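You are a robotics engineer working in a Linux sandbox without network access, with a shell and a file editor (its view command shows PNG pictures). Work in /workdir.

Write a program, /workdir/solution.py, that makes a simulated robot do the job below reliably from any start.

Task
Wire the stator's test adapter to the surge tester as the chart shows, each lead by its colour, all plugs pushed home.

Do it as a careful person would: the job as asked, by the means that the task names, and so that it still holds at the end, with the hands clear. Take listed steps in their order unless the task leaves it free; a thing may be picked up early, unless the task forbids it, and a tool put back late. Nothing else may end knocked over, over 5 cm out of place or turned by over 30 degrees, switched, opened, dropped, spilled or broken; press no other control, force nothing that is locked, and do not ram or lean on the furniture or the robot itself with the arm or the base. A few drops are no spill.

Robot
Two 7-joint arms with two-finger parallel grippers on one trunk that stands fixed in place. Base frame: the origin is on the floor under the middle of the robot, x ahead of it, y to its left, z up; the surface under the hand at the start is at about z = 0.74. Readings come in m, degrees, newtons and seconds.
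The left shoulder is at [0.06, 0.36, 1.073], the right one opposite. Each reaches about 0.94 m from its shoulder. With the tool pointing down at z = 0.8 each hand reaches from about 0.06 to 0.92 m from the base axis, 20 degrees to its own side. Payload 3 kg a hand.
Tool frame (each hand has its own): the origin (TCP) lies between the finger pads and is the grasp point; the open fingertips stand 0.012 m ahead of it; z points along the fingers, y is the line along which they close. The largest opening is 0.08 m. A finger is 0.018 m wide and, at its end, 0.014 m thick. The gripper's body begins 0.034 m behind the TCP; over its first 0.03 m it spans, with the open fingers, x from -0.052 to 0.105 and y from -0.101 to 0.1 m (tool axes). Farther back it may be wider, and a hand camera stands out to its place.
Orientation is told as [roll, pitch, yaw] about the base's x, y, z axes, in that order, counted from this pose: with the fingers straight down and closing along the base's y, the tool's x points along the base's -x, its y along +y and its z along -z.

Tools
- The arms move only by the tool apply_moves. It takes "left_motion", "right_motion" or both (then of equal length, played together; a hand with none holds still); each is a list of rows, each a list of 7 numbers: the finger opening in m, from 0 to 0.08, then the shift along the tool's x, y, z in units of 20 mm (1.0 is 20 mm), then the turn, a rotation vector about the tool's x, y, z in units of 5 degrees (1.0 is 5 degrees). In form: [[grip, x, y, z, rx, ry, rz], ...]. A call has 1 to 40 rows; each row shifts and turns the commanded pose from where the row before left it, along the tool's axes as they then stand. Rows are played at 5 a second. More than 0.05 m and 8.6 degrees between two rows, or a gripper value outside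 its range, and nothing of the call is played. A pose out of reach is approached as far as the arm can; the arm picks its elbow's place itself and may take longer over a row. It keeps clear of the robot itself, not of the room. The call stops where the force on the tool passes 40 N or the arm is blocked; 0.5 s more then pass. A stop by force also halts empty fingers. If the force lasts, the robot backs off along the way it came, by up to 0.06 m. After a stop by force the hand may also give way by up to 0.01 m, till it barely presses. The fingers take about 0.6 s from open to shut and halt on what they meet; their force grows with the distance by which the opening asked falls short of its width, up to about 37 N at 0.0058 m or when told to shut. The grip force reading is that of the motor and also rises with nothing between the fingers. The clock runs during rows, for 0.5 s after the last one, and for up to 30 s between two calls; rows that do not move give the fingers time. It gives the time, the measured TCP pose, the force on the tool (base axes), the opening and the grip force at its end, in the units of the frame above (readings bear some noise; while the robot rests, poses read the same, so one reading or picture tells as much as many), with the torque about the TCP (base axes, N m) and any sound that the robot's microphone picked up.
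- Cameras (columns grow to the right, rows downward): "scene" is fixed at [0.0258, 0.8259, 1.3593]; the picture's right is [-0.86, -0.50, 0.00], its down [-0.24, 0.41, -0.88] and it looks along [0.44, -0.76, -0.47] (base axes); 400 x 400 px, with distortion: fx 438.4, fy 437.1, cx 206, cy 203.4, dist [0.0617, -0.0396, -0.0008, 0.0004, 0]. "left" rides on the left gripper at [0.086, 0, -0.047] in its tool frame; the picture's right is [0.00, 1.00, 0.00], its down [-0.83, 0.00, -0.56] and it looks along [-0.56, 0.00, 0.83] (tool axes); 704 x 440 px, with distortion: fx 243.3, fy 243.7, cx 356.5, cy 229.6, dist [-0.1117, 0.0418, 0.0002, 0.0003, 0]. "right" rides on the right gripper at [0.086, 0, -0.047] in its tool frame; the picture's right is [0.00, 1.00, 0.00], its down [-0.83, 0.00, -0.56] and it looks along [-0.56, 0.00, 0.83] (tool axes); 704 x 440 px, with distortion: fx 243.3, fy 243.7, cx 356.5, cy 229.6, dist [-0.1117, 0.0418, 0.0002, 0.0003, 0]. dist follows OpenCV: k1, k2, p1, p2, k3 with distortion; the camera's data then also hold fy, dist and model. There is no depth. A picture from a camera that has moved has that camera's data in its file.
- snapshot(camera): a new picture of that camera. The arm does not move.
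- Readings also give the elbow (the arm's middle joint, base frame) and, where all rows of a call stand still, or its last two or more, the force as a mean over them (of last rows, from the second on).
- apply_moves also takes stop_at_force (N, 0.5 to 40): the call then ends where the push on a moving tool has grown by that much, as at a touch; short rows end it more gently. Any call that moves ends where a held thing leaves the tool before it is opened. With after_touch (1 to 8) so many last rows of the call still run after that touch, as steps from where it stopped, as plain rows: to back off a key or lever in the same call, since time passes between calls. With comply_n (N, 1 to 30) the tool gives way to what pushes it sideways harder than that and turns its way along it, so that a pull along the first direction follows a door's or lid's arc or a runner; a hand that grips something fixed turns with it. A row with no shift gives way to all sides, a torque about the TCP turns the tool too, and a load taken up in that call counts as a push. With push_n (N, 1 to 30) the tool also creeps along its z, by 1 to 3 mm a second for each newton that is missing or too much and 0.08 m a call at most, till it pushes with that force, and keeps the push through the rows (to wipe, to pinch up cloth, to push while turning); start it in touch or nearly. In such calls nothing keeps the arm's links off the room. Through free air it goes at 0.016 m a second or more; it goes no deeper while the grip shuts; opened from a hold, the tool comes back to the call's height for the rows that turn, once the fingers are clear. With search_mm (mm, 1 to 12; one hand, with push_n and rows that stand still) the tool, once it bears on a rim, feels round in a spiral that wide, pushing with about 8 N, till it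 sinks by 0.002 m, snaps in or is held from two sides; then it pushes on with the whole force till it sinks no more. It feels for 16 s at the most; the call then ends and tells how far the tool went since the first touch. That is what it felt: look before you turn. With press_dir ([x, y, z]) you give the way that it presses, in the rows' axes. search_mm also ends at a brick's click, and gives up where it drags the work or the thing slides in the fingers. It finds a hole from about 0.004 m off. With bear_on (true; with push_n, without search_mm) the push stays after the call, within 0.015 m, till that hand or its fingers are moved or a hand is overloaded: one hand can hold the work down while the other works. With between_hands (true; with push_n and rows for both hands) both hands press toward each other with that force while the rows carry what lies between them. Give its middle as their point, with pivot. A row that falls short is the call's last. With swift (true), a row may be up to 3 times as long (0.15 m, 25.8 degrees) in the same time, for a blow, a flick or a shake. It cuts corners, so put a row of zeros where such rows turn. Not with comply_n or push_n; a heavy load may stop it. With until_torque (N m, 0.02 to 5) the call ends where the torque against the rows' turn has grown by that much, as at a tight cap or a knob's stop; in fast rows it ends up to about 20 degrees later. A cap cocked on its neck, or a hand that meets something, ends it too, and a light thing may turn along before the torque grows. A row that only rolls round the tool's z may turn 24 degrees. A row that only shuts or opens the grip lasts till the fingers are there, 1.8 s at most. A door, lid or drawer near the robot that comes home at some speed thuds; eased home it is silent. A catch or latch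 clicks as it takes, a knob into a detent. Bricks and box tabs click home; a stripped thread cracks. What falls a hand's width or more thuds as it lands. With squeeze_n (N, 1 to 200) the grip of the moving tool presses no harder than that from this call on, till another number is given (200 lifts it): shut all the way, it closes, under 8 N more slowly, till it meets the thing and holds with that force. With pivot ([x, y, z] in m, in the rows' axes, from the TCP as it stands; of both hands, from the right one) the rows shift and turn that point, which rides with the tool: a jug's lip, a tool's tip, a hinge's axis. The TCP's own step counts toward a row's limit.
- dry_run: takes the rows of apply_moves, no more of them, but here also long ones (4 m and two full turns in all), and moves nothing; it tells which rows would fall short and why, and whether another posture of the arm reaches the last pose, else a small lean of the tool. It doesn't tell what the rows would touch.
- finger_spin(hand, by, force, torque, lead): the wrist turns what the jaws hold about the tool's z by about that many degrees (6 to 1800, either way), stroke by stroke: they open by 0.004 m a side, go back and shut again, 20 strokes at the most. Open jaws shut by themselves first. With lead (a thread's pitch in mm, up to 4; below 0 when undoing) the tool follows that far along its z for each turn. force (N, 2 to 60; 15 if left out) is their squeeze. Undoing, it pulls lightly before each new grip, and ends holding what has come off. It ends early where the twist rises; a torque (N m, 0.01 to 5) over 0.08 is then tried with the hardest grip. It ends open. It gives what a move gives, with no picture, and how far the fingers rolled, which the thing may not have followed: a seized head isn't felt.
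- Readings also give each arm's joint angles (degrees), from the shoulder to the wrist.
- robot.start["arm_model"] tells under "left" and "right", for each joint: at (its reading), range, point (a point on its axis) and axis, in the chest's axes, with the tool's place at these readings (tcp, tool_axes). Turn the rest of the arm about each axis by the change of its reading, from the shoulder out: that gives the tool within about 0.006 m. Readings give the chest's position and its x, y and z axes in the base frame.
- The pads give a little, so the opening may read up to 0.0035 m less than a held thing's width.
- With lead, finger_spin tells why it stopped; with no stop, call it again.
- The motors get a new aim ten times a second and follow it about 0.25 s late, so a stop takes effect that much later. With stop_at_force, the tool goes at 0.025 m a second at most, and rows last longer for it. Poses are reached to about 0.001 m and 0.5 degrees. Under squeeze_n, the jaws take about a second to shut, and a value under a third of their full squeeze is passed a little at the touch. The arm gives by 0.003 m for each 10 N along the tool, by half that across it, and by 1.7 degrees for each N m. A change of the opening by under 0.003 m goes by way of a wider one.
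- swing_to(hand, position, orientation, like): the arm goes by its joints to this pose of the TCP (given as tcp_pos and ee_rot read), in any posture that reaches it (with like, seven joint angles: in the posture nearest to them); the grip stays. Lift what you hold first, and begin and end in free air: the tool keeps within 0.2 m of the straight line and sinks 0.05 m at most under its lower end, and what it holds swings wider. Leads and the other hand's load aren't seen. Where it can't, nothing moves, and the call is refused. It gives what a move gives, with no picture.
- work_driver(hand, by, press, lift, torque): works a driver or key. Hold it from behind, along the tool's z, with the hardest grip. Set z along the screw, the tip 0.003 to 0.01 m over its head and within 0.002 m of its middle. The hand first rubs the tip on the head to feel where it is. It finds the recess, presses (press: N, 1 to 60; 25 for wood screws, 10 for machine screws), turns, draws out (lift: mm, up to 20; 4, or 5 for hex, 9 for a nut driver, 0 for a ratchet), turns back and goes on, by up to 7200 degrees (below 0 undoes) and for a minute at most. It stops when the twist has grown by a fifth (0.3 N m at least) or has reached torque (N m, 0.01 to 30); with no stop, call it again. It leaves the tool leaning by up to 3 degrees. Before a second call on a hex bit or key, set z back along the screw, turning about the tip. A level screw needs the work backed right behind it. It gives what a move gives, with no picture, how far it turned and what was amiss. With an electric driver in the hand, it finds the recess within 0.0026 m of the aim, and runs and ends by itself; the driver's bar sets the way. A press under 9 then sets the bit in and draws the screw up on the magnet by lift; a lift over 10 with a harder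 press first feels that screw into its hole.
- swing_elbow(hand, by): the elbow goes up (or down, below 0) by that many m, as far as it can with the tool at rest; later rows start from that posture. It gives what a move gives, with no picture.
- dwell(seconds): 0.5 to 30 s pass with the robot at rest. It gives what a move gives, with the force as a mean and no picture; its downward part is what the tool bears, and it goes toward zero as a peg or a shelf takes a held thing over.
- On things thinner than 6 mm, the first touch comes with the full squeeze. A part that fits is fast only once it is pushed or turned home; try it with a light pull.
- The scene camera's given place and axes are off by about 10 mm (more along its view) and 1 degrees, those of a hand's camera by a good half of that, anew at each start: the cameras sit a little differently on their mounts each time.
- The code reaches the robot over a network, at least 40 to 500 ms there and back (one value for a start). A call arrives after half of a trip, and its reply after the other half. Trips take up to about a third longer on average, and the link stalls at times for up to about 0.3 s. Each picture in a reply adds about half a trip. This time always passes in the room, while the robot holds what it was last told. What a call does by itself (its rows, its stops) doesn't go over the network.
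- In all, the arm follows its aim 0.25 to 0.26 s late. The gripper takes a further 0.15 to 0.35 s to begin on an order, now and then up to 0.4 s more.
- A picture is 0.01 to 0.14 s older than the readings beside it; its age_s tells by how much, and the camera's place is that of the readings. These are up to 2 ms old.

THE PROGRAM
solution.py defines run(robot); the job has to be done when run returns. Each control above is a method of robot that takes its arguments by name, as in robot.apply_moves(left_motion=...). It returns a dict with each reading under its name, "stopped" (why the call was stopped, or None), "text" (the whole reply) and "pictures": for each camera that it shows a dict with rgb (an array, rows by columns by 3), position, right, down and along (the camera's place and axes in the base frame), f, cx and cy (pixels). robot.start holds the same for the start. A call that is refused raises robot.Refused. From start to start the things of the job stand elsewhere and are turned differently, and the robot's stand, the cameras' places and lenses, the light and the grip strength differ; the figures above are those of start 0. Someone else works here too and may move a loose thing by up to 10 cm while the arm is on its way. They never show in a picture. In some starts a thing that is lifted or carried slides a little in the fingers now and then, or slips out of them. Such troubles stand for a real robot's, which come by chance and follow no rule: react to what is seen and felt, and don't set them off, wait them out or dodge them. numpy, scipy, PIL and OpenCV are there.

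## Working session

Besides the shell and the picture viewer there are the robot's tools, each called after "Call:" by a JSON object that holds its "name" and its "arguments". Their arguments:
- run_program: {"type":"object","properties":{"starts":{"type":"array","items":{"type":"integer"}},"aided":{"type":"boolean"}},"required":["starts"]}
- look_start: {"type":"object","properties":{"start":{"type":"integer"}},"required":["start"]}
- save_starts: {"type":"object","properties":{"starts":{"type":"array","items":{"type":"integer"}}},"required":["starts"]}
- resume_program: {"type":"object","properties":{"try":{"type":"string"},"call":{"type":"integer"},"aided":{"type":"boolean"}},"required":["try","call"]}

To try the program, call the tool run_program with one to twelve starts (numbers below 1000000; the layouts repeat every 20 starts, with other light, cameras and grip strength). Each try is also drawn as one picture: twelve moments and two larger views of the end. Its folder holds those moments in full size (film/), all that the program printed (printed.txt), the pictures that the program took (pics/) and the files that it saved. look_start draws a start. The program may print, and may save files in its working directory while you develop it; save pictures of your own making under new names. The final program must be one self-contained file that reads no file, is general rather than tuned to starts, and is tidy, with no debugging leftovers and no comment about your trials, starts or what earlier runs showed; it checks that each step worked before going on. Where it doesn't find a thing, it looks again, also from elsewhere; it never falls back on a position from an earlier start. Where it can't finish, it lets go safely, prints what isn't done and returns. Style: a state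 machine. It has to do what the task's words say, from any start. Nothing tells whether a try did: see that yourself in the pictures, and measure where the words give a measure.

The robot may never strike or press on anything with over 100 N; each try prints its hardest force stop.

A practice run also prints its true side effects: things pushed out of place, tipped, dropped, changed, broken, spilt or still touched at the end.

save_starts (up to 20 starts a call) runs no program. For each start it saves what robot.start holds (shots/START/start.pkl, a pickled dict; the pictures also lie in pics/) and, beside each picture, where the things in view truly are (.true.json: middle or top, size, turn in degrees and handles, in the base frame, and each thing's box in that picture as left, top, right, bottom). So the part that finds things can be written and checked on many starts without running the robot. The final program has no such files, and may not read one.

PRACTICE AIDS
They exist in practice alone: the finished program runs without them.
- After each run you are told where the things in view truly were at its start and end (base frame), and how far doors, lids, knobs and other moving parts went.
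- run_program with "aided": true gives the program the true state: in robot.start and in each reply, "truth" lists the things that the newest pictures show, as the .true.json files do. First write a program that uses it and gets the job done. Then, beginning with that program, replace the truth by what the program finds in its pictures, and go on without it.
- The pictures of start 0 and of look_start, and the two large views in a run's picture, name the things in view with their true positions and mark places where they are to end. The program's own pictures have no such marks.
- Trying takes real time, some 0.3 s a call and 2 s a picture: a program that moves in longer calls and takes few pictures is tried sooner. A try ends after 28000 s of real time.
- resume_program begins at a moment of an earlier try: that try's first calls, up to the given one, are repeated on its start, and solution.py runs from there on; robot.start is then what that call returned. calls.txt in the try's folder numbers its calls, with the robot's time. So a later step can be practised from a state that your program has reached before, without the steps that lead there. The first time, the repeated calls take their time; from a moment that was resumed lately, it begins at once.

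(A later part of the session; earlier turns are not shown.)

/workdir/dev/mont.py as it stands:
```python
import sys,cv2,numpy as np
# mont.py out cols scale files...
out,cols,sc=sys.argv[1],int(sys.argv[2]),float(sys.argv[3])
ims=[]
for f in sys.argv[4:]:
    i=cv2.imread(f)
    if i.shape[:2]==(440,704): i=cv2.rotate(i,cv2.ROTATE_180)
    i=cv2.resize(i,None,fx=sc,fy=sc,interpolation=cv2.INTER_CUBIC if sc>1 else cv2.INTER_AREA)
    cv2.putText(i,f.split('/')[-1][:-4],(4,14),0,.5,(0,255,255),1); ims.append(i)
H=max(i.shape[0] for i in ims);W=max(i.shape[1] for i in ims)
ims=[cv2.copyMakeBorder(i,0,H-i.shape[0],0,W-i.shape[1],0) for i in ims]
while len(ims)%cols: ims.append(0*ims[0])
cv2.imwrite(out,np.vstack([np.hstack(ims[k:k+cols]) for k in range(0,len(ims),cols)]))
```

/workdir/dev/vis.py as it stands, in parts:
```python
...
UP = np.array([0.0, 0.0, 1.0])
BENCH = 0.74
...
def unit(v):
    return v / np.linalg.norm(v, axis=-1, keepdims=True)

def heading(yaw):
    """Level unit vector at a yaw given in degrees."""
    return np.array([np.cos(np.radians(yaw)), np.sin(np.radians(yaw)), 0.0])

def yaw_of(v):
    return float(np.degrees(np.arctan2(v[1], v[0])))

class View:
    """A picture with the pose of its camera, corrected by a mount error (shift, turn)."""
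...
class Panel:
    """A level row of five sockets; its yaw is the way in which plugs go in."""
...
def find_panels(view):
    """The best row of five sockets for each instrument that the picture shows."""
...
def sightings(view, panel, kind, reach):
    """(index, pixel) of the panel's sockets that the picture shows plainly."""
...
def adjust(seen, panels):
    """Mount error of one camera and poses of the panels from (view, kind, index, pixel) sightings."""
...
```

View /workdir/v.png

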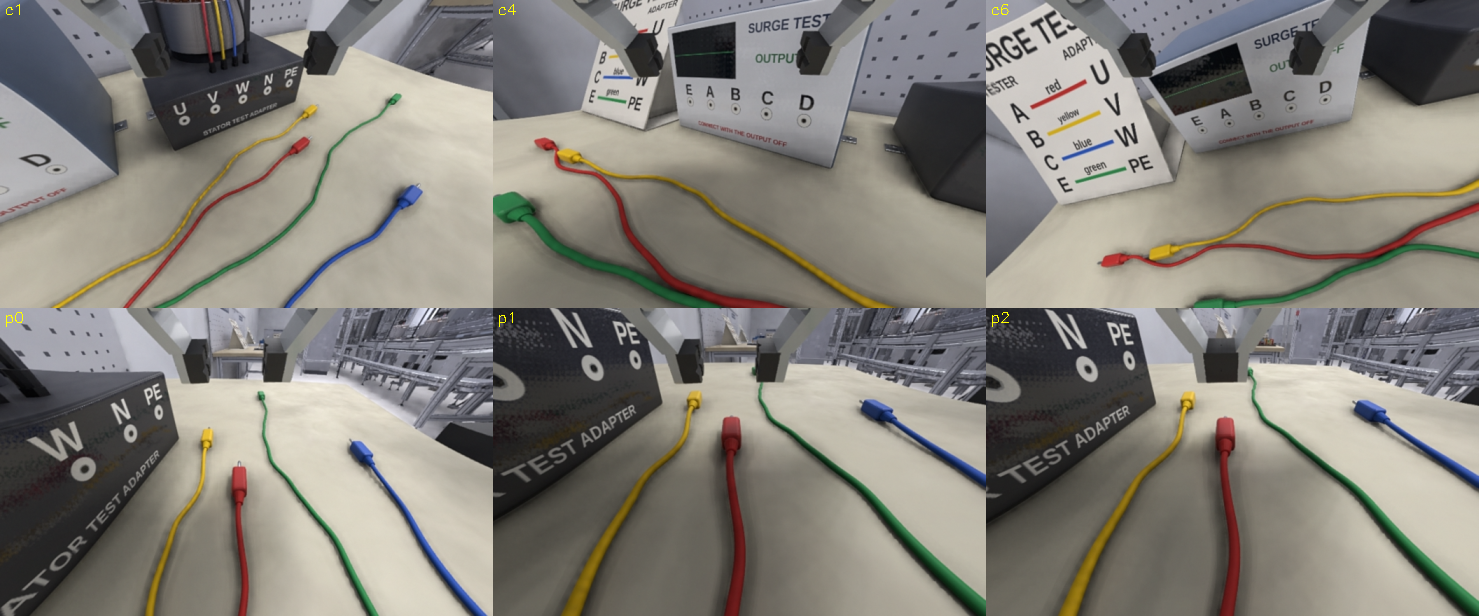

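```bash
cd /workdir; cat > dev/arm.py <<'EOF'
from collections import namedtuple
DOWN = np.diag([-1.0, 1.0, -1.0])
Pose = namedtuple("Pose", "p R")

class Trouble(Exception):
    """A step did not work as it should."""

def axes_of(rpy):
    return Rotation.from_euler("xyz", rpy, degrees=True).as_matrix() @ DOWN

def aimed(position, yaw, tilt, roll=0.0):
    """Hand pose with the fingers tilted from straight down toward the yaw, camera behind them."""
    return Pose(np.array(position, float), axes_of([roll, -tilt, yaw]))

def shifted(pose, shift):
    return Pose(pose.p + shift, pose.R)

def between(poses, stride, turn):
    """Poses along straight lines through the given ones, without the first."""
    out = []
    for a, b in zip(poses, poses[1:]):
        spin = Rotation.from_matrix(b.R @ a.R.T).as_rotvec()
        n = int(np.ceil(max(np.linalg.norm(b.p - a.p) / stride, np.degrees(np.linalg.norm(spin)) / turn, 1e-6)))
        out += [Pose(a.p + (b.p - a.p) * t, Rotation.from_rotvec(spin * t).as_matrix() @ a.R)
                for t in np.arange(1, n + 1) / n]
    return out

def box_skin(low, high, spacing=0.016):
    """Points on the surface of a box."""
    ticks = [np.linspace(a, b, int(np.ceil((b - a) / spacing)) + 1) for a, b in zip(low, high)]
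    points = np.stack(np.meshgrid(*ticks), axis=-1).reshape(-1, 3)
    return points[(np.isclose(points, low) | np.isclose(points, high)).any(axis=1)]

HAND_SKIN = np.vstack([
    box_skin([-0.021, -0.102, -0.05], [0.021, 0.102, -0.034]),
    box_skin([-0.028, -0.104, -0.13], [0.028, 0.104, -0.05]),
    box_skin([-0.052, -0.016, -0.085], [-0.028, 0.016, -0.048]),
    box_skin([0.072, -0.014, -0.08], [0.094, 0.014, -0.05]),
    box_skin([0.094, -0.014, -0.08], [0.106, 0.014, -0.06]),
    box_skin([-0.042, -0.045, -0.25], [0.042, 0.045, -0.105], 0.03),
    box_skin([-0.01, -0.035, -0.034], [0.01, 0.035, -0.015])])

class Block(namedtuple("Block", "centre axes half")):
    def distance(self, points):
        out = abs((points - self.centre) @ self.axes) - self.half
        return np.linalg.norm(np.maximum(out, 0), axis=-1) + np.minimum(out.max(axis=-1), 0)

def clearance(blocks, points):
    """Distance of each point from the bench and the blocks on it."""
    return np.min([points[..., 2] - BENCH] + [block.distance(points) for block in blocks], axis=0)

def hand_clearance(blocks, poses):
    return min(float(clearance(blocks, pose.p + HAND_SKIN @ pose.R.T).min()) for pose in poses)

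class Chain:
    """Kinematics of one arm, for many postures (rows of joint angles in radians) at once."""

    def __init__(self, start, hand):
        model = start["arm_model"][hand]
        chest, axes = np.array(start["chest position"]), np.array(start["chest axes"])
        self.rest, self.limits = np.radians(model["at"]), np.radians(model["range"])
        self.points = chest + np.array(model["point"]) @ axes
        self.axes = unit(np.array(model["axis"]) @ axes)
        self.tool = Pose(chest + np.array(model["tcp"]) @ axes, (np.array(model["tool_axes"]) @ axes).T)
        self.skews = [np.cross(np.eye(3), axis) for axis in self.axes]

    def forward(self, q):
        """Tool positions, tool axes, joint positions and joint axes."""
        R, t, points, axes = np.tile(np.eye(3), (len(q), 1, 1)), np.zeros((len(q), 3)), [], []
        for i, skew in enumerate(self.skews):
            points.append(R @ self.points[i] + t)
            axes.append(R @ self.axes[i])
            angle = (q[:, i] - self.rest[i])[:, None, None]
            R = R @ (np.eye(3) + np.sin(angle) * skew + (1 - np.cos(angle)) * (skew @ skew))
            t = points[-1] - R @ self.points[i]
        return R @ self.tool.p + t, R @ self.tool.R, np.stack(points, 1), np.stack(axes, 1)

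    def solve(self, q, pose, steps):
        """Postures moved toward the pose with the least joint motion, and their last errors."""
        for _ in range(steps):
            p, R, points, axes = self.forward(q)
            error = np.hstack([pose.p - p, Rotation.from_matrix(pose.R @ R.transpose(0, 2, 1)).as_rotvec()])
            jacobian = np.concatenate([np.cross(axes, p[:, None] - points), axes], axis=2)
            gram = jacobian.transpose(0, 2, 1) @ jacobian + 1e-5 * np.eye(6)
            change = (jacobian @ np.linalg.solve(gram, error[..., None]))[..., 0]
            q = q + change * np.minimum(1, 0.4 / np.maximum(abs(change).max(axis=1, keepdims=True), 1e-9))
        return q, abs(error).max(axis=1)

    def margin(self, q):
        return np.degrees(np.minimum(q - self.limits[:, 0], self.limits[:, 1] - q).min(axis=1))

    def postures(self, pose):
        """Different postures with the elbow up that reach the pose."""
        low, high = np.radians([[-100, 0, -80, 60, -120, 0, -190], [100, 70, 80, 160, 120, 70, 100]])
        q, error = self.solve(np.random.default_rng(0).uniform(low, high, (160, 7)), pose, 30)
        middle = self.limits.mean(axis=1)
        q = (q - middle + np.pi) % (2 * np.pi) - np.pi + middle
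        elbows = self.forward(q)[2][:, 3]
        q = q[(error < 1e-3) & (self.margin(q) > 3) & (abs(q[:, 2]) < np.radians(100))
              & (elbows[:, 2] > self.points[0, 2] + 0.03)]
        return q[np.unique(np.round(q / 0.2), axis=0, return_index=True)[1]]

    def link_clearance(self, q, blocks):
        """How far the forearm and the wrist keep from the bench and the blocks."""
        points = self.forward(q)[2]
        line = np.stack([points[:, 3], (points[:, 3] + points[:, 4]) / 2, points[:, 4], points[:, 6]], axis=1)
        return clearance(blocks, line).min(axis=1) - 0.085

    def follow(self, q, poses, blocks):
        """End postures after following the poses, and the ease of the way (above 0 if it can be done)."""
        margin, effort = np.minimum(self.margin(q) + 3, 25), np.zeros(len(q))
        for pose in between(poses, 0.02, 5):
            moved, error = self.solve(q, pose, 3)
            jump = np.degrees(abs(moved - q).max(axis=1))
            fails = (error > 2e-3) | (jump > 20) | (self.link_clearance(moved, blocks) < 0)
            margin = np.where(fails, -99, np.minimum(margin, self.margin(moved)))
            margin = np.minimum(margin, np.degrees(moved[:, 3]) - 27)
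            effort = np.maximum(effort, jump)
            q = moved
        return q, np.where(margin > 3, margin + 20 - effort, margin - 100)

class Arm:
    """One arm: keeps track of the commanded pose and turns poses into rows."""

    def __init__(self, robot, hand):
        self.robot, self.hand, self.reply = robot, hand, robot.start
        self.chain = Chain(robot.start, hand)
        self.opening = min(self.read("finger_gap"), 0.08)
        self.aim = self.pose()
        self.mount = np.zeros(6)

    def read(self, name):
        return self.reply[f"{self.hand}_{name}"]

    def pose(self):
        return Pose(np.array(self.read("tcp_pos")), axes_of(self.read("ee_rot")))

    def joints(self):
        return np.radians([self.read("joint angles")])

    def force(self):
        return np.array(self.read("ft_force"))

    def look(self):
        return View(self.robot.snapshot(camera=self.hand)["pictures"][self.hand], self.mount)

    def play(self, rows, **options):
        self.reply = self.robot.apply_moves(**{f"{self.hand}_motion": rows}, **options)
        return self.reply["stopped"]

    def still(self, count=2):
        return [[self.opening] + [0.0] * 6] * count

    def jaws(self, opening):
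        self.opening = float(opening)
        self.play(self.still())

    def move(self, *poses, stride=0.03, turn=7.0, **options):
        """Goes through the poses in straight lines; tells whether it arrived."""
        rows, last = [], self.aim
        for pose in between([self.aim, *poses], stride, turn):
            spin = Rotation.from_matrix(last.R.T @ pose.R).as_rotvec(degrees=True)
            rows.append([self.opening, *(last.R.T @ (pose.p - last.p) / 0.02).tolist(), *(spin / 5).tolist()])
            last = pose
        rows += self.still(1)
        stopped = any(self.play(rows[i:i + 40], **options) for i in range(0, len(rows), 40))
        return self.arrive(last, stopped)

    def arrive(self, pose, stopped):
        now = self.pose()
        there = (not stopped and np.linalg.norm(now.p - pose.p) < 0.006
                 and Rotation.from_matrix(now.R @ pose.R.T).magnitude() < np.radians(2.5))
        self.aim = pose if there else now
        return there

    def swing(self, pose, posture):
        rpy = Rotation.from_matrix(pose.R @ DOWN).as_euler("xyz", degrees=True)
        try:
            self.reply = self.robot.swing_to(hand=self.hand, position=pose.p.tolist(), orientation=rpy.tolist(),
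                                             like=np.degrees(posture).tolist())
        except self.robot.Refused as why:
            print("refused", why)
            return False
        return self.arrive(pose, self.reply["stopped"])

    def swing_is_clear(self, posture, blocks):
        q = self.joints() + np.linspace(0, 1, 24)[:, None] * (posture - self.joints())
        p, R = self.chain.forward(q)[:2]
        along = unit(p[-1] - p[0] + 1e-9)
        nearest = p[0] + np.clip((p - p[0]) @ along, 0, np.linalg.norm(p[-1] - p[0]))[:, None] * along
        poses = [Pose(*pair) for pair in zip(p, R)]
        room = min(0.03, hand_clearance(blocks, [poses[0], poses[-1]]) - 0.003)
        return (np.linalg.norm(p - nearest, axis=1).max() < 0.17 and p[:, 2].min() > min(p[0, 2], p[-1, 2]) - 0.04
                and p[:, 2].min() > BENCH + 0.05
                and hand_clearance(blocks, poses) > room and self.chain.link_clearance(q, blocks).min() > 0.01)

    def rate(self, poses, blocks):
        """Postures at the first pose from which the others can be followed, easiest first, and their ease."""
        q = self.chain.postures(poses[0])
        if len(q) == 0:
            return q, np.zeros(0)
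        ease = self.chain.follow(q, poses, blocks)[1]
        order = np.argsort(-ease)
        order = order[ease[order] > 0]
        return q[order], ease[order]

    def travel(self, poses, blocks):
        """Takes the empty hand to the first pose, in a posture from which the others can be followed."""
        postures, ease = self.rate(poses, blocks)
        if len(postures) == 0:
            return False
        for detour in range(3):
            line = between([self.aim, poses[0]], 0.03, 10)
            if (self.chain.follow(self.joints(), [self.aim, *poses], blocks)[1][0] > max(0.7 * ease[0], 0)
                    and hand_clearance(blocks, line) > min(0.025, hand_clearance(blocks, [self.aim, poses[0]]) - 0.003)):
                return self.move(poses[0])
            cost = 0.08 * np.degrees(abs(postures - self.joints()).max(axis=1)) - ease
            for posture in postures[np.argsort(cost)[:6 * (detour + 1)]]:
                if self.swing_is_clear(posture, blocks) and self.swing(poses[0], posture):
                    return True
            self.rise(blocks, 0.25 + 0.1 * detour)
        return False

    def rise(self, blocks, height):
        """Takes the hand straight up and then into an easy upright posture at a height over the bench."""
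        up = shifted(self.aim, UP * np.clip(BENCH + height - self.aim.p[2], 0, 0.12))
        self.move(up)
        shoulder = self.chain.points[0]
        out = unit((self.aim.p - shoulder) * [1, 1, 0])
        hub = aimed(shoulder * [1, 1, 0] + 0.5 * out + UP * (BENCH + height + 0.05), yaw_of(out), 0)
        postures = self.chain.postures(hub)
        cost = abs(postures[:, [2, 4]]).sum(axis=1) + 0.3 * abs(postures - self.joints()).max(axis=1)
        return any(self.swing_is_clear(q, blocks) and self.swing(hub, q) for q in postures[np.argsort(cost)])

def panel_block(panel, width, front, back, top):
    axes = np.column_stack([panel.inward, panel.right, UP])
    centre = panel.centre * [1, 1, 0] + panel.inward * (front + back) / 2 + UP * (BENCH + top / 2)
    return Block(centre, axes, np.array([back - front, width, top]) / 2)

def instrument_blocks(panels):
    blocks = []
    if "tester" in panels:
        blocks.append(panel_block(panels["tester"], 0.262, 0, 0.24, 0.162))
    if "adapter" in panels:
        blocks.append(panel_block(panels["adapter"], 0.238, 0, 0.24, 0.087))
        blocks.append(panel_block(panels["adapter"], 0.17, 0.04, 0.22, 0.2))
        blocks.append(panel_block(panels["adapter"], 0.08, 0.022, 0.1, 0.19))
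    return blocks
EOF
cat > dev/dbg.py <<'EOF'
import pickle,time
np.set_printoptions(suppress=True,precision=4,linewidth=160)
LOG=[]
def show(a,tag=''):
    l=a.reply;h=a.hand;P=a.pose()
    print(tag,h[0],l['clock'],l[h+'_tcp_pos'],l[h+'_ee_rot'],'err',((P.p-a.aim.p)*1000).round(1),'F',l[h+'_ft_force'],'gap',l[h+'_finger_gap'],[round(x) for x in l[h+'_joint angles']],(l['stopped'] or '')[:150],[x for x in l['text'].split('\n') if ':' not in x[:45] or 'sound' in x or 'search' in x] or '')
def snap(a,name):
    v=a.look();cv2.imwrite(name+'.png',v.rgb[...,::-1]);LOG.append((name,a.hand,dict(v.picture),{k:x for k,x in a.reply.items() if k!='pictures'}));pickle.dump(LOG,open('log.pkl','wb'));return v
def truth(a,name):
    return [t for t in a.robot.snapshot(camera='scene')['truth'] if t['name']==name]
EOF
python3 -c "
import pickle;print(pickle.load(open('runs/004_start0/cal.pkl','rb')))"
cat dev/vis.py dev/arm.py dev/dbg.py > solution.py; cat >> solution.py <<'EOF'
def run(robot):
    L,R=Arm(robot,'left'),Arm(robot,'right')
    R.mount=np.array([-0.00325114,-0.00651112,0.00171442,0.00387057,0.00019599,0.01078552])
    A=Panel([0.5848283,-0.26533228,0.78994981],0);T=Panel([0.584,.06,.79],0)
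    B=instrument_blocks({'tester':T,'adapter':A})
    L.move(aimed([.35,.55,1.2],0,0));show(L)
    yaw=-87.7;c=np.array([.362,-.376,.7465])-.009*heading(yaw);t=20
    g=aimed(c+.008*UP,yaw,t);s=A.sockets[2]+.008*UP
    R.opening=.03
    path=[shifted(g,.1*UP),g,shifted(g,.06*UP),aimed(s-.09*A.inward,0,t),aimed(s-.025*A.inward,0,t)]
    t0=time.time();print(R.rate(path,B)[1],time.time()-t0)
    print(R.travel(path,B));show(R);snap(R,'p0')
    R.move(shifted(g,.012*UP));show(R);snap(R,'p1')
    R.move(shifted(g,-.008*UP),stride=.002,stop_at_force=3);show(R,'touch');R.jaws(.03);show(R)
    R.move(shifted(R.aim,.0015*UP));show(R)
    R.jaws(0);show(R);snap(R,'p2');dz=R.pose().p[2]-.7465;s=A.sockets[2]+dz*UP
    R.move(shifted(R.aim,.06*UP));show(R);snap(R,'p3')
    R.move(aimed(s-.09*A.inward,0,t));show(R);snap(R,'p4')
    R.move(aimed(s-.046*A.inward,0,t));show(R);snap(R,'p5');print(s)
    for i in range(16):
        R.move(shifted(R.aim,.002*A.inward));show(R)
        if R.force()[0]<-22:break
    snap(R,'p6')
    R.jaws(.03);R.move(shifted(R.aim,.08*UP-.03*A.inward));show(R);snap(R,'p7')
    print(R.travel([aimed(s-.14*heading(45)+.07*UP,45,15)],B));show(R);snap(R,'p8')
    # sweep the red cable behind its plug
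    g=aimed([.505,-.275,.7535],0,0);R.opening=0
    print(R.travel([shifted(g,.1*UP),g,shifted(g,[-.1,0,0])],B));show(R);snap(R,'s0')
    g=shifted(g,[.006,0,0]);R.move(shifted(g,.02*UP),g,stride=.02,stop_at_force=8);show(R)
    R.move(shifted(R.aim,[-.08,0,0]),stride=.01);show(R);R.move(shifted(R.aim,[0.01,0,.12]));show(R);snap(R,'s1')
    g=aimed([.549,-.385,.767],0,28)
    print(R.travel([shifted(g,.1*UP),g,aimed([.47,-.385,.765],0,28)],B));show(R);snap(R,'s2')
    R.move(shifted(g,.01*UP));R.move(shifted(g,-.01*UP),stride=.002,stop_at_force=3);show(R)
    R.move(shifted(R.aim,[-.07,0,0]),stride=.008,push_n=3,press_dir=(R.aim.R.T@-UP).tolist());show(R)
    R.move(shifted(R.aim,[0.03,0,.1]));show(R);snap(R,'s3')
EOF
```

```text
(array([-0.00325114, -0.00651112,  0.00171442,  0.00387057,  0.00019599,
        0.01078552]), {'adapter': (array([ 0.5848283 , -0.26533228,  0.78994981]), 0.007718672569315714), 'tester': (array([0.58402503, 0.06483484, 0.79026121]), 0.053143558341586246)})
```

Call:
{"name": "run_program", "arguments": {"starts": [0], "aided": true}}

```text
start 0: the program ran to its end; ended at 71 s after 49 calls; force stops 0; side effects: none; picture: runs/005_start0/film.png
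truly, at the start (base frame, m): red test lead middle [0.443, -0.015, 0.742]; red plug middle [0.412, 0.285, 0.746], turned 58.0 degrees; red plug middle [0.496, -0.313, 0.746], turned 99.0 degrees; yellow test lead middle [0.487, -0.087, 0.743]; yellow plug middle [0.423, 0.208, 0.746], turned 157.0 degrees; yellow plug middle [0.547, -0.384, 0.746], turned -103.0 degrees; blue test lead middle [0.347, -0.075, 0.743]; blue plug middle [0.326, 0.226, 0.746], turned -36.0 degrees; blue plug middle [0.362, -0.376, 0.746], turned -139.0 degrees; green test lead middle [0.433, -0.217, 0.742]; green plug middle [0.375, 0.135, 0.746], turned -116.0 degrees; green plug middle [0.485, -0.57, 0.746], turned -146.0 degrees; wiring chart middle [0.617, 0.377, 0.873], turned -87.0 degrees
truly, at the end (base frame, m): red test lead middle [0.428, -0.017, 0.742]; red plug middle [0.412, 0.285, 0.746], turned -93.0 degrees; red plug middle [0.431, -0.316, 0.746], turned 180.0 degrees; yellow test lead middle [0.484, -0.088, 0.743]; yellow plug middle [0.423, 0.208, 0.746], turned -120.0 degrees; yellow plug middle [0.524, -0.385, 0.746], turned -57.0 degrees; blue test lead middle [0.396, -0.06, 0.749]; blue plug middle [0.326, 0.225, 0.746], turned -4.0 degrees; blue plug middle [0.572, -0.265, 0.79], turned -146.0 degrees; green test lead middle [0.425, -0.218, 0.742]; green plug middle [0.375, 0.135, 0.746], turned 144.0 degrees; green plug middle [0.485, -0.57, 0.746], turned 157.0 degrees
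ht joints allow a turn about the tool's z of: [170.0, -160.0]"]
 r 41.1 [0.5628, -0.2648, 0.7992] [0.2, -19.8, 0.0] err [-1.9  0.   0.1] F [-22.6, 1.8, 0.8] gap 0.0124 [-102, -46, 125, 134, 96, 24, -55]  ["right joints allow a turn about the tool's z of: [170.0, -160.0]"]
 r 45.0 [0.54, -0.2654, 0.8788] [0.0, -20.1, -0.3] err [ 5.3 -0.6 -0.3] F [0.1, -0.4, 0.2] gap 0.0301 [-86, -35, 108, 143, 79, 23, -42]  ["right joints allow a turn about the tool's z of: [160.0, -240.0]"]
True
 r 47.6 [0.4913, -0.3651, 0.8699] [-0.3, -15.3, 45.0] err [ 5.5 -0.8  0.9] F [-0.1, 0.1, -0.6] gap 0.0301 [-96, -18, 100, 151, 67, 30, -99]  ["right joints allow a turn about the tool's z of: [220.0, -120.0]"]
False
 r 47.6 [0.4913, -0.3651, 0.8699] [-0.3, -15.3, 45.0] err [ 5.5 -0.8  0.9] F [-0.1, 0.1, -0.6] gap 0.0301 [-96, -18, 100, 151, 67, 30, -99]  ["right joints allow a turn about the tool's z of: [220.0, -120.0]"]
 r 55.2 [0.5166, -0.2768, 0.7543] [0.1, -0.3, -0.4] err [ 5.6 -1.8  0.8] F [-0.8, -0.7, 0.7] gap 0.0 [-105, -49, 125, 135, 76, 40, -39]  ["right joints allow a turn about the tool's z of: [160.0, -190.0]"]
 r 57.8 [0.4367, -0.2757, 0.7528] [0.1, -0.3, -0.4] err [ 5.7 -0.7 -0.7] F [-0.8, 0.6, -0.2] gap 0.0 [-97, -42, 126, 147, 83, 33, -44]  ["right joints allow a turn about the tool's z of: [160.0, -180.0]"]
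 r 59.7 [0.4452, -0.2754, 0.8734] [0.1, -0.3, -0.4] err [ 4.2 -0.4 -0.1] F [-0.6, 0.1, 0.0] gap 0.0 [-70, -33, 91, 153, 56, 41, -26]  ["right joints allow a turn about the tool's z of: [150.0, -210.0]"]
True
 r 62.1 [0.5537, -0.3864, 0.8678] [0.0, -28.4, -0.4] err [ 4.7 -1.4  0.8] F [0.0, -0.5, -0.2] gap 0.0 [-110, -29, 118, 141, 106, 18, -84]  ["right joints allow a turn about the tool's z of: [220.0, -140.0]"]
 r 65.9 [0.5548, -0.3856, 0.768] [0.0, -28.4, -0.4] err [0. 0. 0.] F [0.4, 0.2, 0.1] gap 0.0 [-118, -49, 127, 135, 127, 29, -94] stopped in row 7 (right hand): the force on the tool changed by as much as was asked; the commanded pose now lies on the row's line, as far along as t ["right joints allow a turn about the tool's z of: [250.0, -150.0]"]
 r 68.6 [0.485, -0.3858, 0.7644] [0.0, -28.4, -0.4] err [ 0.2 -0.2 -3.6] F [0.1, -0.3, -0.1] gap 0.0 [-109, -47, 124, 146, 136, 32, -101]  ["right joints allow a turn about the tool's z of: [270.0, -150.0]"]
 r 70.3 [0.5163, -0.3857, 0.8642] [0.0, -28.3, -0.4] err [ 1.5 -0.1 -3.8] F [0.1, 0.3, 0.1] gap 0.0 [-102, -28, 112, 147, 112, 18, -90]  ["right joints allow a turn about the tool's z of: [240.0, -140.0]"]
```

```bash
cd /workdir; d=$(ls -d runs/* | tail -1); head -24 $d/printed.txt | cut -c1-260; python3 dev/mont.py v.png 3 .8 $d/p{1,3,4,5,7,8}.png $d/s{0,1,3}.png
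```

```text
 l 4.0 [0.3497, 0.5521, 1.2009] [0.0, 0.0, 0.0] err [-0.3  2.1  0.9] F [-0.5, -0.4, 0.0] gap 0.0799 [2, -44, -25, 134, -17, 86, -15]  ["left joints allow a turn about the tool's z of: [240.0, -220.0]"]
[] 0.06804418563842773
False
 r 0.0 [0.5178, -0.2944, 1.0866] [0.0, 0.0, 0.0] err [0. 0. 0.] F [-0.1, -0.5, -0.1] gap 0.0802 [4, -15, 4, 133, 1, 62, 7]  
 r 9.4 [0.3616, -0.3667, 0.7675] [-0.2, -20.1, -87.5] err [-0.   0.3  1. ] F [0.8, 0.0, 0.2] gap 0.0301 [-84, -49, 123, 161, 81, 25, 49]  ["right joints allow a turn about the tool's z of: [70.0, -360.0]"]
touch r 12.2 [0.3623, -0.3671, 0.7547] [-0.3, -20.1, -87.4] err [0. 0. 0.] F [-0.3, -0.2, 0.7] gap 0.0301 [-87, -50, 126, 159, 84, 24, 47] stopped in row 9 (right hand): the force on the tool changed by as much as was asked; the commanded pose now lies on the 
 r 13.3 [0.3616, -0.3672, 0.7546] [-0.3, -20.1, -87.4] err [-0.7 -0.1 -0.1] F [-0.1, -0.8, 0.2] gap 0.0301 [-87, -50, 126, 159, 85, 24, 47]  ["right joints allow a turn about the tool's z of: [70.0, -360.0]"]
 r 14.3 [0.3612, -0.3671, 0.7556] [-0.3, -20.1, -87.4] err [-1.1  0.  -0.6] F [0.2, -0.2, -0.2] gap 0.0301 [-86, -50, 126, 159, 84, 24, 47]  ["right joints allow a turn about the tool's z of: [70.0, -360.0]"]
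 r 16.0 [0.3613, -0.3671, 0.7556] [-0.3, -20.1, -87.4] err [-1.   0.  -0.6] F [-0.9, 0.2, 0.1] gap 0.012 [-86, -50, 126, 159, 84, 24, 47]  ["right joints allow a turn about the tool's z of: [70.0, -360.0]"]
 r 17.8 [0.3602, -0.3676, 0.8169] [-0.3, -20.1, -87.4] err [-2.1 -0.5  0.7] F [1.4, 0.6, 0.0] gap 0.012 [-70, -46, 107, 166, 68, 30, 57]  ["right joints allow a turn about the tool's z of: [60.0, -270.0]"]
 r 21.7 [0.495, -0.2657, 0.8] [0.2, -20.3, -0.1] err [ 0.2 -0.4  1. ] F [-0.3, 0.3, -0.6] gap 0.0124 [-94, -40, 124, 144, 107, 20, -63]  ["right joints allow a turn about the tool's z of: [210.0, -160.0]"]
 r 23.4 [0.5381, -0.266, 0.8005] [0.1, -20.3, -0.2] err [-0.7 -0.7  1.5] F [-0.1, -0.6, -0.7] gap 0.0124 [-100, -43, 125, 138, 100, 22, -58]  ["right joints allow a turn about the tool's z of: [180.0, -160.0]"]
[ 0.5848 -0.2653  0.799 ]
 r 24.8 [0.5402, -0.2662, 0.8003] [0.1, -20.3, -0.2] err [-0.6 -0.9  1.3] F [-0.1, -0.7, 0.2] gap 0.0124 [-100, -44, 125, 137, 100, 22, -58]  ["right joints allow a turn about the tool's z of: [180.0, -160.0]"]
 r 25.9 [0.5428, -0.2658, 0.7992] [0.1, -20.3, -0.2] err [-0.  -0.5  0.2] F [-0.3, 0.2, -0.2] gap 0.0124 [-100, -44, 125, 137, 100, 22, -58]  ["right joints allow a turn about the tool's z of: [180.0, -160.0]"]
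 r 26.9 [0.5441, -0.2661, 0.7994] [0.1, -20.3, -0.2] err [-0.7 -0.8  0.4] F [-0.4, -0.8, 0.0] gap 0.0124 [-100, -44, 125, 137, 100, 22, -58]  ["right joints allow a turn about the tool's z of: [180.0, -160.0]"]
 r 28.0 [0.5464, -0.2661, 0.7994] [0.1, -20.3, -0.2] err [-0.4 -0.8  0.4] F [-0.2, 0.0, 0.5] gap 0.0124 [-101, -44, 125, 136, 100, 23, -57]  ["right joints allow a turn about the tool's z of: [180.0, -160.0]"]
 r 29.1 [0.5487, -0.2657, 0.7995] [0.1, -20.3, -0.2] err [-0.1 -0.4  0.5] F [0.3, -0.2, 0.0] gap 0.0124 [-101, -45, 125, 136, 99, 23, -57]  ["right joints allow a turn about the tool's z of: [180.0, -160.0]"]
 r 30.2 [0.5508, -0.2649, 0.799] [0.2, -20.2, 0.0] err [-0.   0.4 -0. ] F [-0.2, 1.5, -0.8] gap 0.0124 [-101, -45, 125, 136, 99, 23, -57]  ["right joints allow a turn about the tool's z of: [180.0, -160.0]"]
 r 31.2 [0.5522, -0.2651, 0.799] [0.3, -20.1, 0.0] err [-0.6  0.2 -0. ] F [-1.6, 3.2, -2.2] gap 0.0124 [-101, -45, 125, 136, 98, 23, -57]  ["right joints allow a turn about the tool's z of: [170.0, -160.0]"]
 r 32.3 [0.5533, -0.2651, 0.7991] [0.3, -20.1, 0.0] err [-1.5  0.2  0.1] F [-3.2, 3.1, -2.3] gap 0.0124 [-101, -45, 125, 135, 98, 23, -56]  ["right joints allow a turn about the tool's z of: [170.0, -160.0]"]
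 r 33.5 [0.5555, -0.265, 0.7989] [0.2, -20.1, -0.1] err [-1.3  0.3 -0.1] F [-3.2, 1.3, -1.7] gap 0.0124 [-102, -45, 125, 135, 98, 24, -56]  ["right joints allow a turn about the tool's z of: [170.0, -160.0]"]
 r 34.6 [0.5567, -0.2648, 0.799] [0.2, -20.0, 0.0] err [-2.1  0.5 -0. ] F [-5.8, 2.8, -2.9] gap 0.0124 [-102, -46, 125, 135, 98, 24, -56]  ["right joints allow a turn about the tool's z of: [170.0, -160.0]"]
 r 35.6 [0.5578, -0.265, 0.7993] [0.2, -20.0, -0.1] err [-3.   0.3  0.3] F [-8.4, 1.7, -1.4] gap 0.0124 [-102, -46, 125, 135, 97, 24, -56]  ["right joints allow a turn about the tool's z of: [170.0, -160.0]"]
```

View /workdir/v.png

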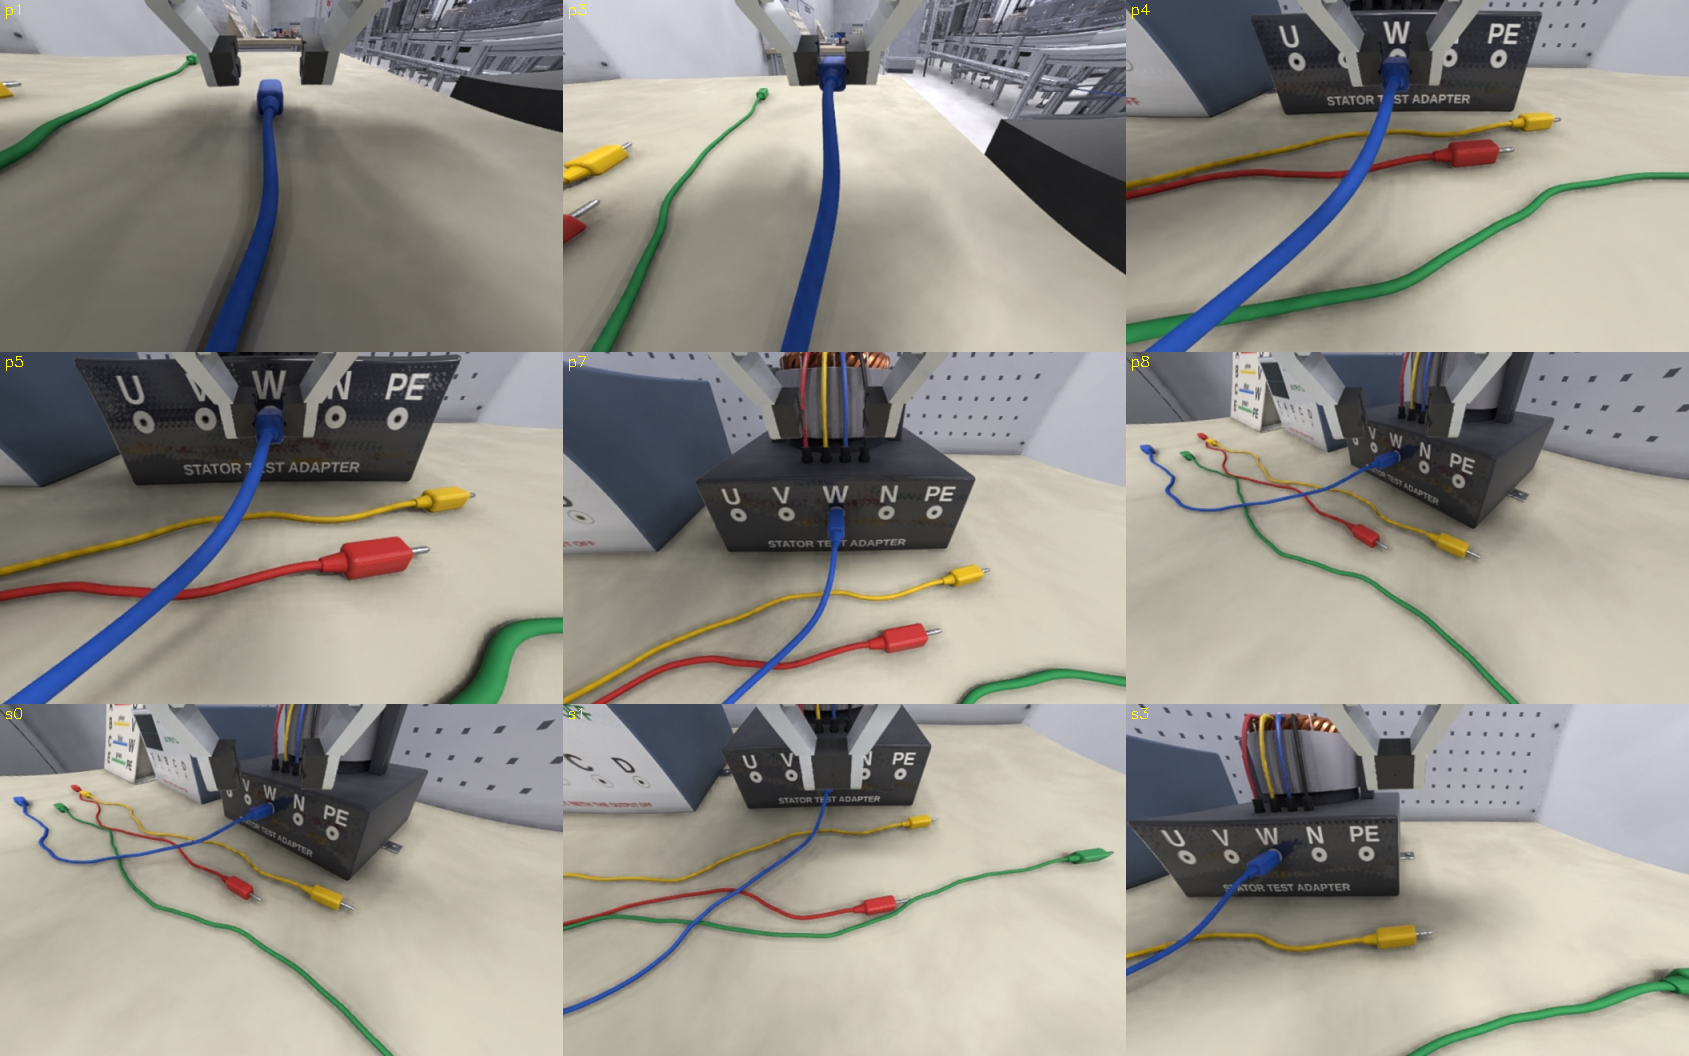

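```bash
cd /workdir; d=runs/005_start0; sed -n '25,30p' $d/printed.txt | cut -c1-130; grep -n "stopped in row 9" $d/printed.txt | cut -c150-600; sed -n '5,9p;22,28p' $d/calls.txt | cut -c1-250
cat > dev/t7.py <<'EOF'
import pickle
exec(open('dev/vis.py').read());exec(open('dev/arm.py').read())
np.set_printoptions(suppress=True,precision=3,linewidth=160)
d=pickle.load(open('shots/0/start.pkl','rb'))
c=Chain(d,'right')
A=Panel([0.5848283,-0.26533228,0.78994981],0);T=Panel([0.584,.06,.79],0);B=instrument_blocks({'tester':T,'adapter':A})
for z in(.755,.8,.855):
    P=aimed([.362,-.367,z],-87.7,20);q=c.postures(P);print(np.degrees(q).round()[::3],c.link_clearance(q,B)[::3])
for n,h,p,r in pickle.load(open('runs/005_start0/log.pkl','rb')):
    R=axes_of(r[h+'_ee_rot']);print(n,R.T@(p['position']-r[h+'_tcp_pos'])*1000,R.T@p['along'])
EOF
python3 dev/t7.py
```

```text
 r 36.7 [0.5597, -0.2649, 0.7991] [0.2, -20.0, -0.1] err [-3.1  0.4  0.1] F [-6.9, 2.1, -1.8] gap 0.0124 [-102, -46, 125, 134, 97,
 r 37.8 [0.5617, -0.2649, 0.799] [0.2, -20.0, -0.1] err [-3.1  0.4 -0. ] F [-7.4, 0.9, -2.0] gap 0.0124 [-102, -46, 125, 134, 97, 
 r 38.9 [0.5627, -0.2648, 0.7991] [0.2, -19.9, -0.1] err [-4.1  0.5  0.1] F [-11.6, 2.6, -0.9] gap 0.0124 [-102, -46, 125, 134, 97
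 r 40.0 [0.5627, -0.2648, 0.7991] [0.2, -19.9, 0.0] err [0. 0. 0.] F [-17.1, 3.1, -1.0] gap 0.0124 [-102, -46, 125, 134, 97, 24, -
 r 41.1 [0.5628, -0.2648, 0.7992] [0.2, -19.8, 0.0] err [-1.9  0.   0.1] F [-22.6, 1.8, 0.8] gap 0.0124 [-102, -46, 125, 134, 96, 
 r 45.0 [0.54, -0.2654, 0.8788] [0.0, -20.1, -0.3] err [ 5.3 -0.6 -0.3] F [0.1, -0.4, 0.2] gap 0.0301 [-86, -35, 108, 143, 79, 23,
in row 9 (right hand): the force on the tool changed by as much as was asked; the commanded pose now lies on the row's line, as far along as t ["right joints allow a turn about the tool's z of: [70.0, -360.0]"]
5 12.2 s apply_moves
6 13.3 s apply_moves
7 14.3 s apply_moves
8 16.0 s apply_moves
9 16.2 s snapshot
22 31.2 s apply_moves
23 32.3 s apply_moves
24 33.5 s apply_moves
25 34.6 s apply_moves
26 35.6 s apply_moves
27 36.7 s apply_moves
28 37.8 s apply_moves
[[ -80.   47.   67.  159. -100.   62. -196.]
 [ -73.   38.   63.  159.  -97.   53. -194.]
 [ -60.   27.   53.  159.  -93.   41. -193.]
 [ -47.   21.   40.  159.  -89.   33. -193.]
 [ -22.   17.   17.  159.  -85.   25. -193.]
 [   5.   16.   -8.  159.  -81.   18. -195.]
 [  13.   16.  -16.  160.  -79.   16. -196.]
 [  17.   32.    9.  147.  112.  -25.   -0.]
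 [  20.   32.    5.  146.  115.  -23.   -3.]
 [  39.   34.  -18.  139.  149.  -17.  -38.]
 [  44.   22.  -44.  162.  -65.    6. -205.]
 [  63.   27.  -45.  168.    6.   -1.  102.]
 [  55.   40.  -48.  140. -148.  -17. -109.]
 [  64.   28.  -42.  167.   20.   -1.   92.]
 [  66.   30.  -38.  165.   43.    1.   75.]
 [  68.   51.  -64.  147. -109.  -27. -149.]
 [  82.   40.  -46.  160.   76.   12.   51.]
 [ 109.   71.  -60.  159.   95.   47.   47.]] [0.024 0.024 0.024 0.024 0.024 0.024 0.024 0.024 0.024 0.024 0.024 0.024 0.024 0.024 0.024 0.024 0.024 0.024]
[[ -87.   32.   79.  163.  -87.   51. -201.]
 [ -93.   55.   81.  163.  -96.   72. -202.]
 [ -79.   18.   73.  163.  -80.   37. -203.]
 [ -74.   14.   70.  164.  -77.   34. -204.]
 [  20.   24.    3.  145.  131.  -27.  -22.]
 [  62.   35.  -54.  141. -159.  -22.  -99.]
 [  87.   19.  -74.  171.   -9.    8.  110.]
 [  93.   27.  -65.  169.   39.   11.   77.]
 [  99.   36.  -65.  166.   61.   18.   62.]
 [ 106.   50.  -68.  164.   75.   31.   53.]] [0.069 0.069 0.069 0.069 0.069 0.069 0.069 0.069 0.069 0.069]
[[-58. -75.  98. 166.  78.  60.  51.]
 [-59. -61.  96. 167.  69.  47.  55.]
 [-59. -39.  89. 170.  47.  29.  69.]
 [120.  44. -88. 169.  55.  33.  64.]
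 [121.  41. -90. 169.  50.  30.  67.]
 [121.  66. -83. 166.  73.  52.  53.]] [0.124 0.124 0.124 0.124 0.124 0.124]
p0 [ 86.1   0.  -47.3] [-0.563 -0.     0.826]
p1 [ 85.719  -0.443 -47.447] [-0.563  0.001  0.827]
p2 [ 85.438  -0.37  -47.344] [-0.562  0.001  0.827]
p3 [ 85.516  -0.372 -46.84 ] [-0.562  0.     0.827]
p4 [ 86.191   0.096 -47.45 ] [-0.563 -0.003  0.826]
p5 [ 86.542  -0.158 -47.367] [-0.564  0.     0.826]
p6 [ 86.075  -0.434 -47.571] [-0.562 -0.001  0.827]
p7 [ 86.115  -0.409 -47.806] [-0.562  0.001  0.827]
p8 [ 85.723   0.387 -47.61 ] [-0.562 -0.001  0.827]
s0 [ 85.697   0.387 -47.707] [-0.561 -0.001  0.827]
s1 [ 86.056   0.08  -47.251] [-0.562 -0.001  0.827]
s2 [ 86.362  -0.088 -47.378] [-0.563 -0.     0.826]
s3 [ 86.349  -0.188 -47.403] [-0.564 -0.     0.826]
```

```bash
cd /workdir; cat > dev/t8.py <<'EOF'
import pickle,re,ast
exec(open('dev/vis.py').read());exec(open('dev/arm.py').read())
np.set_printoptions(suppress=True,precision=3,linewidth=160)
d=pickle.load(open('shots/0/start.pkl','rb'))
c=Chain(d,'right')
def load(f,pat):
    out=[(c.tool,np.degrees(c.rest))]
    for l in open(f):
        if re.match(pat,l) and 'stopped' not in l:
            L=re.findall(r'\[[-\d., ]+\]',l);L=[ast.literal_eval(x) for x in L if ',' in x]
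            q=[x for x in L if len(x)==7]
            if q: out.append((Pose(np.array(L[0]),axes_of(L[1])),np.array(q[0],float)))
    return out
seqs=[load('runs/004_start0/printed.txt','right \d'),load('runs/005_start0/printed.txt',r'\w* r \d')]
pairs=[(a,b) for s in seqs for a,b in zip(s,s[1:]) if np.abs(a[1]-b[1]).max()>8]
def solve(q,pose,zone,gain):
    for _ in range(3):
        p,R,points,axes=c.forward(q)
        e=np.hstack([pose.p-p,Rotation.from_matrix(pose.R@R.transpose(0,2,1)).as_rotvec()])[0]
        J=np.concatenate([np.cross(axes,p[:,None]-points),axes],axis=2)[0].T
        z=np.radians(zone);push=gain*(np.maximum(c.limits[:,0]+z-q[0],0)-np.maximum(q[0]-c.limits[:,1]+z,0))
        ch=push+J.T@np.linalg.solve(J@J.T+1e-5*np.eye(6),e-J@push);q=q+ch*min(1,.4/abs(ch).max())
    return q
for zone,gain in[(0,0),(5,1),(10,.3),(10,1),(15,.3),(15,1),(20,.1),(20,.3),(20,1),(30,.1),(30,.3)]:
    E=[]
    for a,b in pairs:
        q=np.radians([a[1]])
        for P in between([a[0],b[0]],.02,5): q=solve(q,P,zone,gain)
        E.append(np.abs(np.degrees(q[0])-b[1]).max())
    print(zone,gain,np.array(E).round().astype(int))
for a,b in pairs[:13]: print(b[1])
EOF
python3 dev/t8.py
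```

```text
0 0 [  0   0   0   0   1   0   1   0   0   0   0   0   1   2   0 163   1   1   1   1   1   0   1   2   2   1]
5 1 [  0   0   0   0   1   0   1   0   0   0   0   0   1   2   0 161   1   1   1   1   1   0   1   2   2   1]
10 0.3 [  0   0   0   0   1   0   1   0   0   0   0   0   1   2   0 162   1   1   1   1   1   0   1   2   2   1]
10 1 [  0   0   0   0   1   0   1   0   0   0   0   0   1   2   0 161   1   1   1   1   1   0   1   2   2   1]
15 0.3 [  0   0   0   0   1   0   1   0   0   0   0   0   1   2   0 162   0   2   1   1   1   0   1   2   2   1]
15 1 [  0   0   0   0   1   0   1   0   0   0   0   0   1   2   0 160   1   6   1   1   1   0   1   2   2   1]
20 0.1 [  0   0   0   0   1   0   1   0   0   0   0   0   1   2   0 162   1   2   1   1   1   0   1   2   2   1]
20 0.3 [  0   0   0   0   1   0   1   0   0   0   0   0   1   2   0 162   0   4   1   1   1   0   1   2   2   1]
20 1 [  0   0   0   0   1   0   1   0   1   1   0   0   1   2   0 160   3  10   1   1   1   0   1   2   2   1]
30 0.1 [  0   0   0   0   1   0   1   0   1   1   0   0   3   2   1 162   0   3   1   2   1   0   1   1   2   1]
30 0.3 [  0   0   0   0   3   0   1   0   2   4   0   0   7   2   1 162   1   7   1   2   1   0   1   1   2   1]
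[  8.2 -10.6  15.5 157.6  -2.6  23.7  25.8]
[  2.8  -0.7  18.1 148.8  -7.8  28.5  57.7]
[ -1.5   1.3  13.9 148.7  -3.   25.5  15.2]
[ -3.6  -2.9   8.  156.1  17.5  18.7 -46.6]
[ 41.3  22.1   7.3 140.9  37.1 -15.3 -26.5]
[106.3  49.8 -55.1 122.8  52.6  17.   17.8]
[ 94.1  24.  -47.8 126.6  59.9  25.9  -2.2]
[109.   56.5 -65.  103.8  30.3  59.6  58.1]
[121.1  13.8 -90.6 156.9  31.8  16.9   1.4]
[ 96.7  48.4 -73.5 144.2  48.3  37.8  66.2]
[ 88.5  50.4 -62.3 142.4  54.5  31.1  64.2]
[ 98.1  47.5 -75.2 144.9  46.6  37.5  67.1]
[ 68.3  19.6 -34.7 148.7  39.6  -1.3  -2.9]/workdir/dev/t8.py:14: SyntaxWarning: invalid escape sequence '\d'
  seqs=[load('runs/004_start0/printed.txt','right \d'),load('runs/005_start0/printed.txt',r'\w* r \d')]
```

```bash
cd /workdir; python3 - <<'EOF'
s=open('dev/arm.py').read()
s=s.replace("(abs(q[:, 2]) < np.radians(100))","(abs(q[:, 2]) < np.radians(115))")
s=s.replace('''        there = (not stopped and np.linalg.norm(now.p - pose.p) < 0.006
''','''        there = (not stopped and np.linalg.norm(now.p - pose.p) < 0.005 + 0.0004 * np.linalg.norm(self.force())
''')
open('dev/arm.py','w').write(s)
s=open('dev/dbg.py').read()
s=s.replace("[x for x in l['text'].split('\\n') if ':' not in x[:45] or 'sound' in x or 'search' in x] or ''","[x for x in l['text'].split('\\n') if not x.startswith(('left','right','chest','clock','stopped'))] or ''")
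open('dev/dbg.py','w').write(s)
EOF
cat dev/vis.py dev/arm.py dev/dbg.py > solution.py; cat >> solution.py <<'EOF'
CAMERA=np.array([.086,0,-.0474])
def watching(target,yaw,tilt,roll,far):
    R=axes_of([roll,-tilt,yaw])
    return Pose(target-far*heading(yaw)+far*np.tan(np.radians(44-tilt))*UP-R@CAMERA,R)
def run(robot):
    L,R=Arm(robot,'left'),Arm(robot,'right')
    cal={}
    for a,o,sg in((L,R,1),(R,L,-1)):
        h=a.hand[0]
        o.travel([aimed([.42,-sg*.58,1.12],-sg*20,0)],[]);show(o,'park')
        a.move(aimed([.43,.1 if sg>0 else -.15,.95],0,10));show(a);v=snap(a,h+'_first')
        found={k:p for k,(s,p) in find_panels(v).items()};print({k:(p.centre,round(p.yaw,1)) for k,p in found.items()})
        if sg>0:
            panels=found
            T=panels['tester']
            panels.setdefault('adapter',Panel(T.centre+.33*T.right,T.yaw))
        else: panels.update(found)
        T,A=panels['tester'],panels['adapter'];B=instrument_blocks(panels)+[Block(T.centre+[.04,.36,.08],np.eye(3),np.array([.1,.2,.135]))]
        if sg>0:
            for i,(y,z,yaw) in enumerate([(.25,.19,10),(.40,.17,-15)]):
                print(a.travel([aimed(T.centre+[-.17,y,z],yaw,25)],B));show(a);snap(a,f'chart{i}')
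        seen=[]
        for i,(P,yaw,t,ro) in enumerate([(T,-32,8,0),(T,32,8,0),(T,0,32,0),(A if sg<0 else T,0,0,20),(A,-20*(sg>0),5,-20)]):
            ok=a.travel([watching(P.centre,yaw,t,ro,.21)],B);show(a,str(ok));v=snap(a,f'{h}_cal{i}')
            for k,(s,p) in find_panels(v).items(): seen+=[(v,k,i,px) for i,px in sightings(v,p,k,.003)]
        m,pp,rms,fit=adjust(seen,panels);a.mount=m;panels.update(pp);cal[h]=(m,{k:(p.centre,p.yaw) for k,p in pp.items()})
        print('CAL',len(seen),m,round(rms,2),cal[h][1],np.sqrt(np.diag(np.linalg.inv(fit.jac.T@fit.jac)))[:3]*150)
        P=T if sg>0 else A
        print(a.travel([aimed(P.centre+[-.16,.12*sg,.19],0,-15)],B));show(a);snap(a,h+'_over')
    pickle.dump(cal,open('cal.pkl','wb'))
    print('\n'*3000)
EOF
```

```text
(no output)
```

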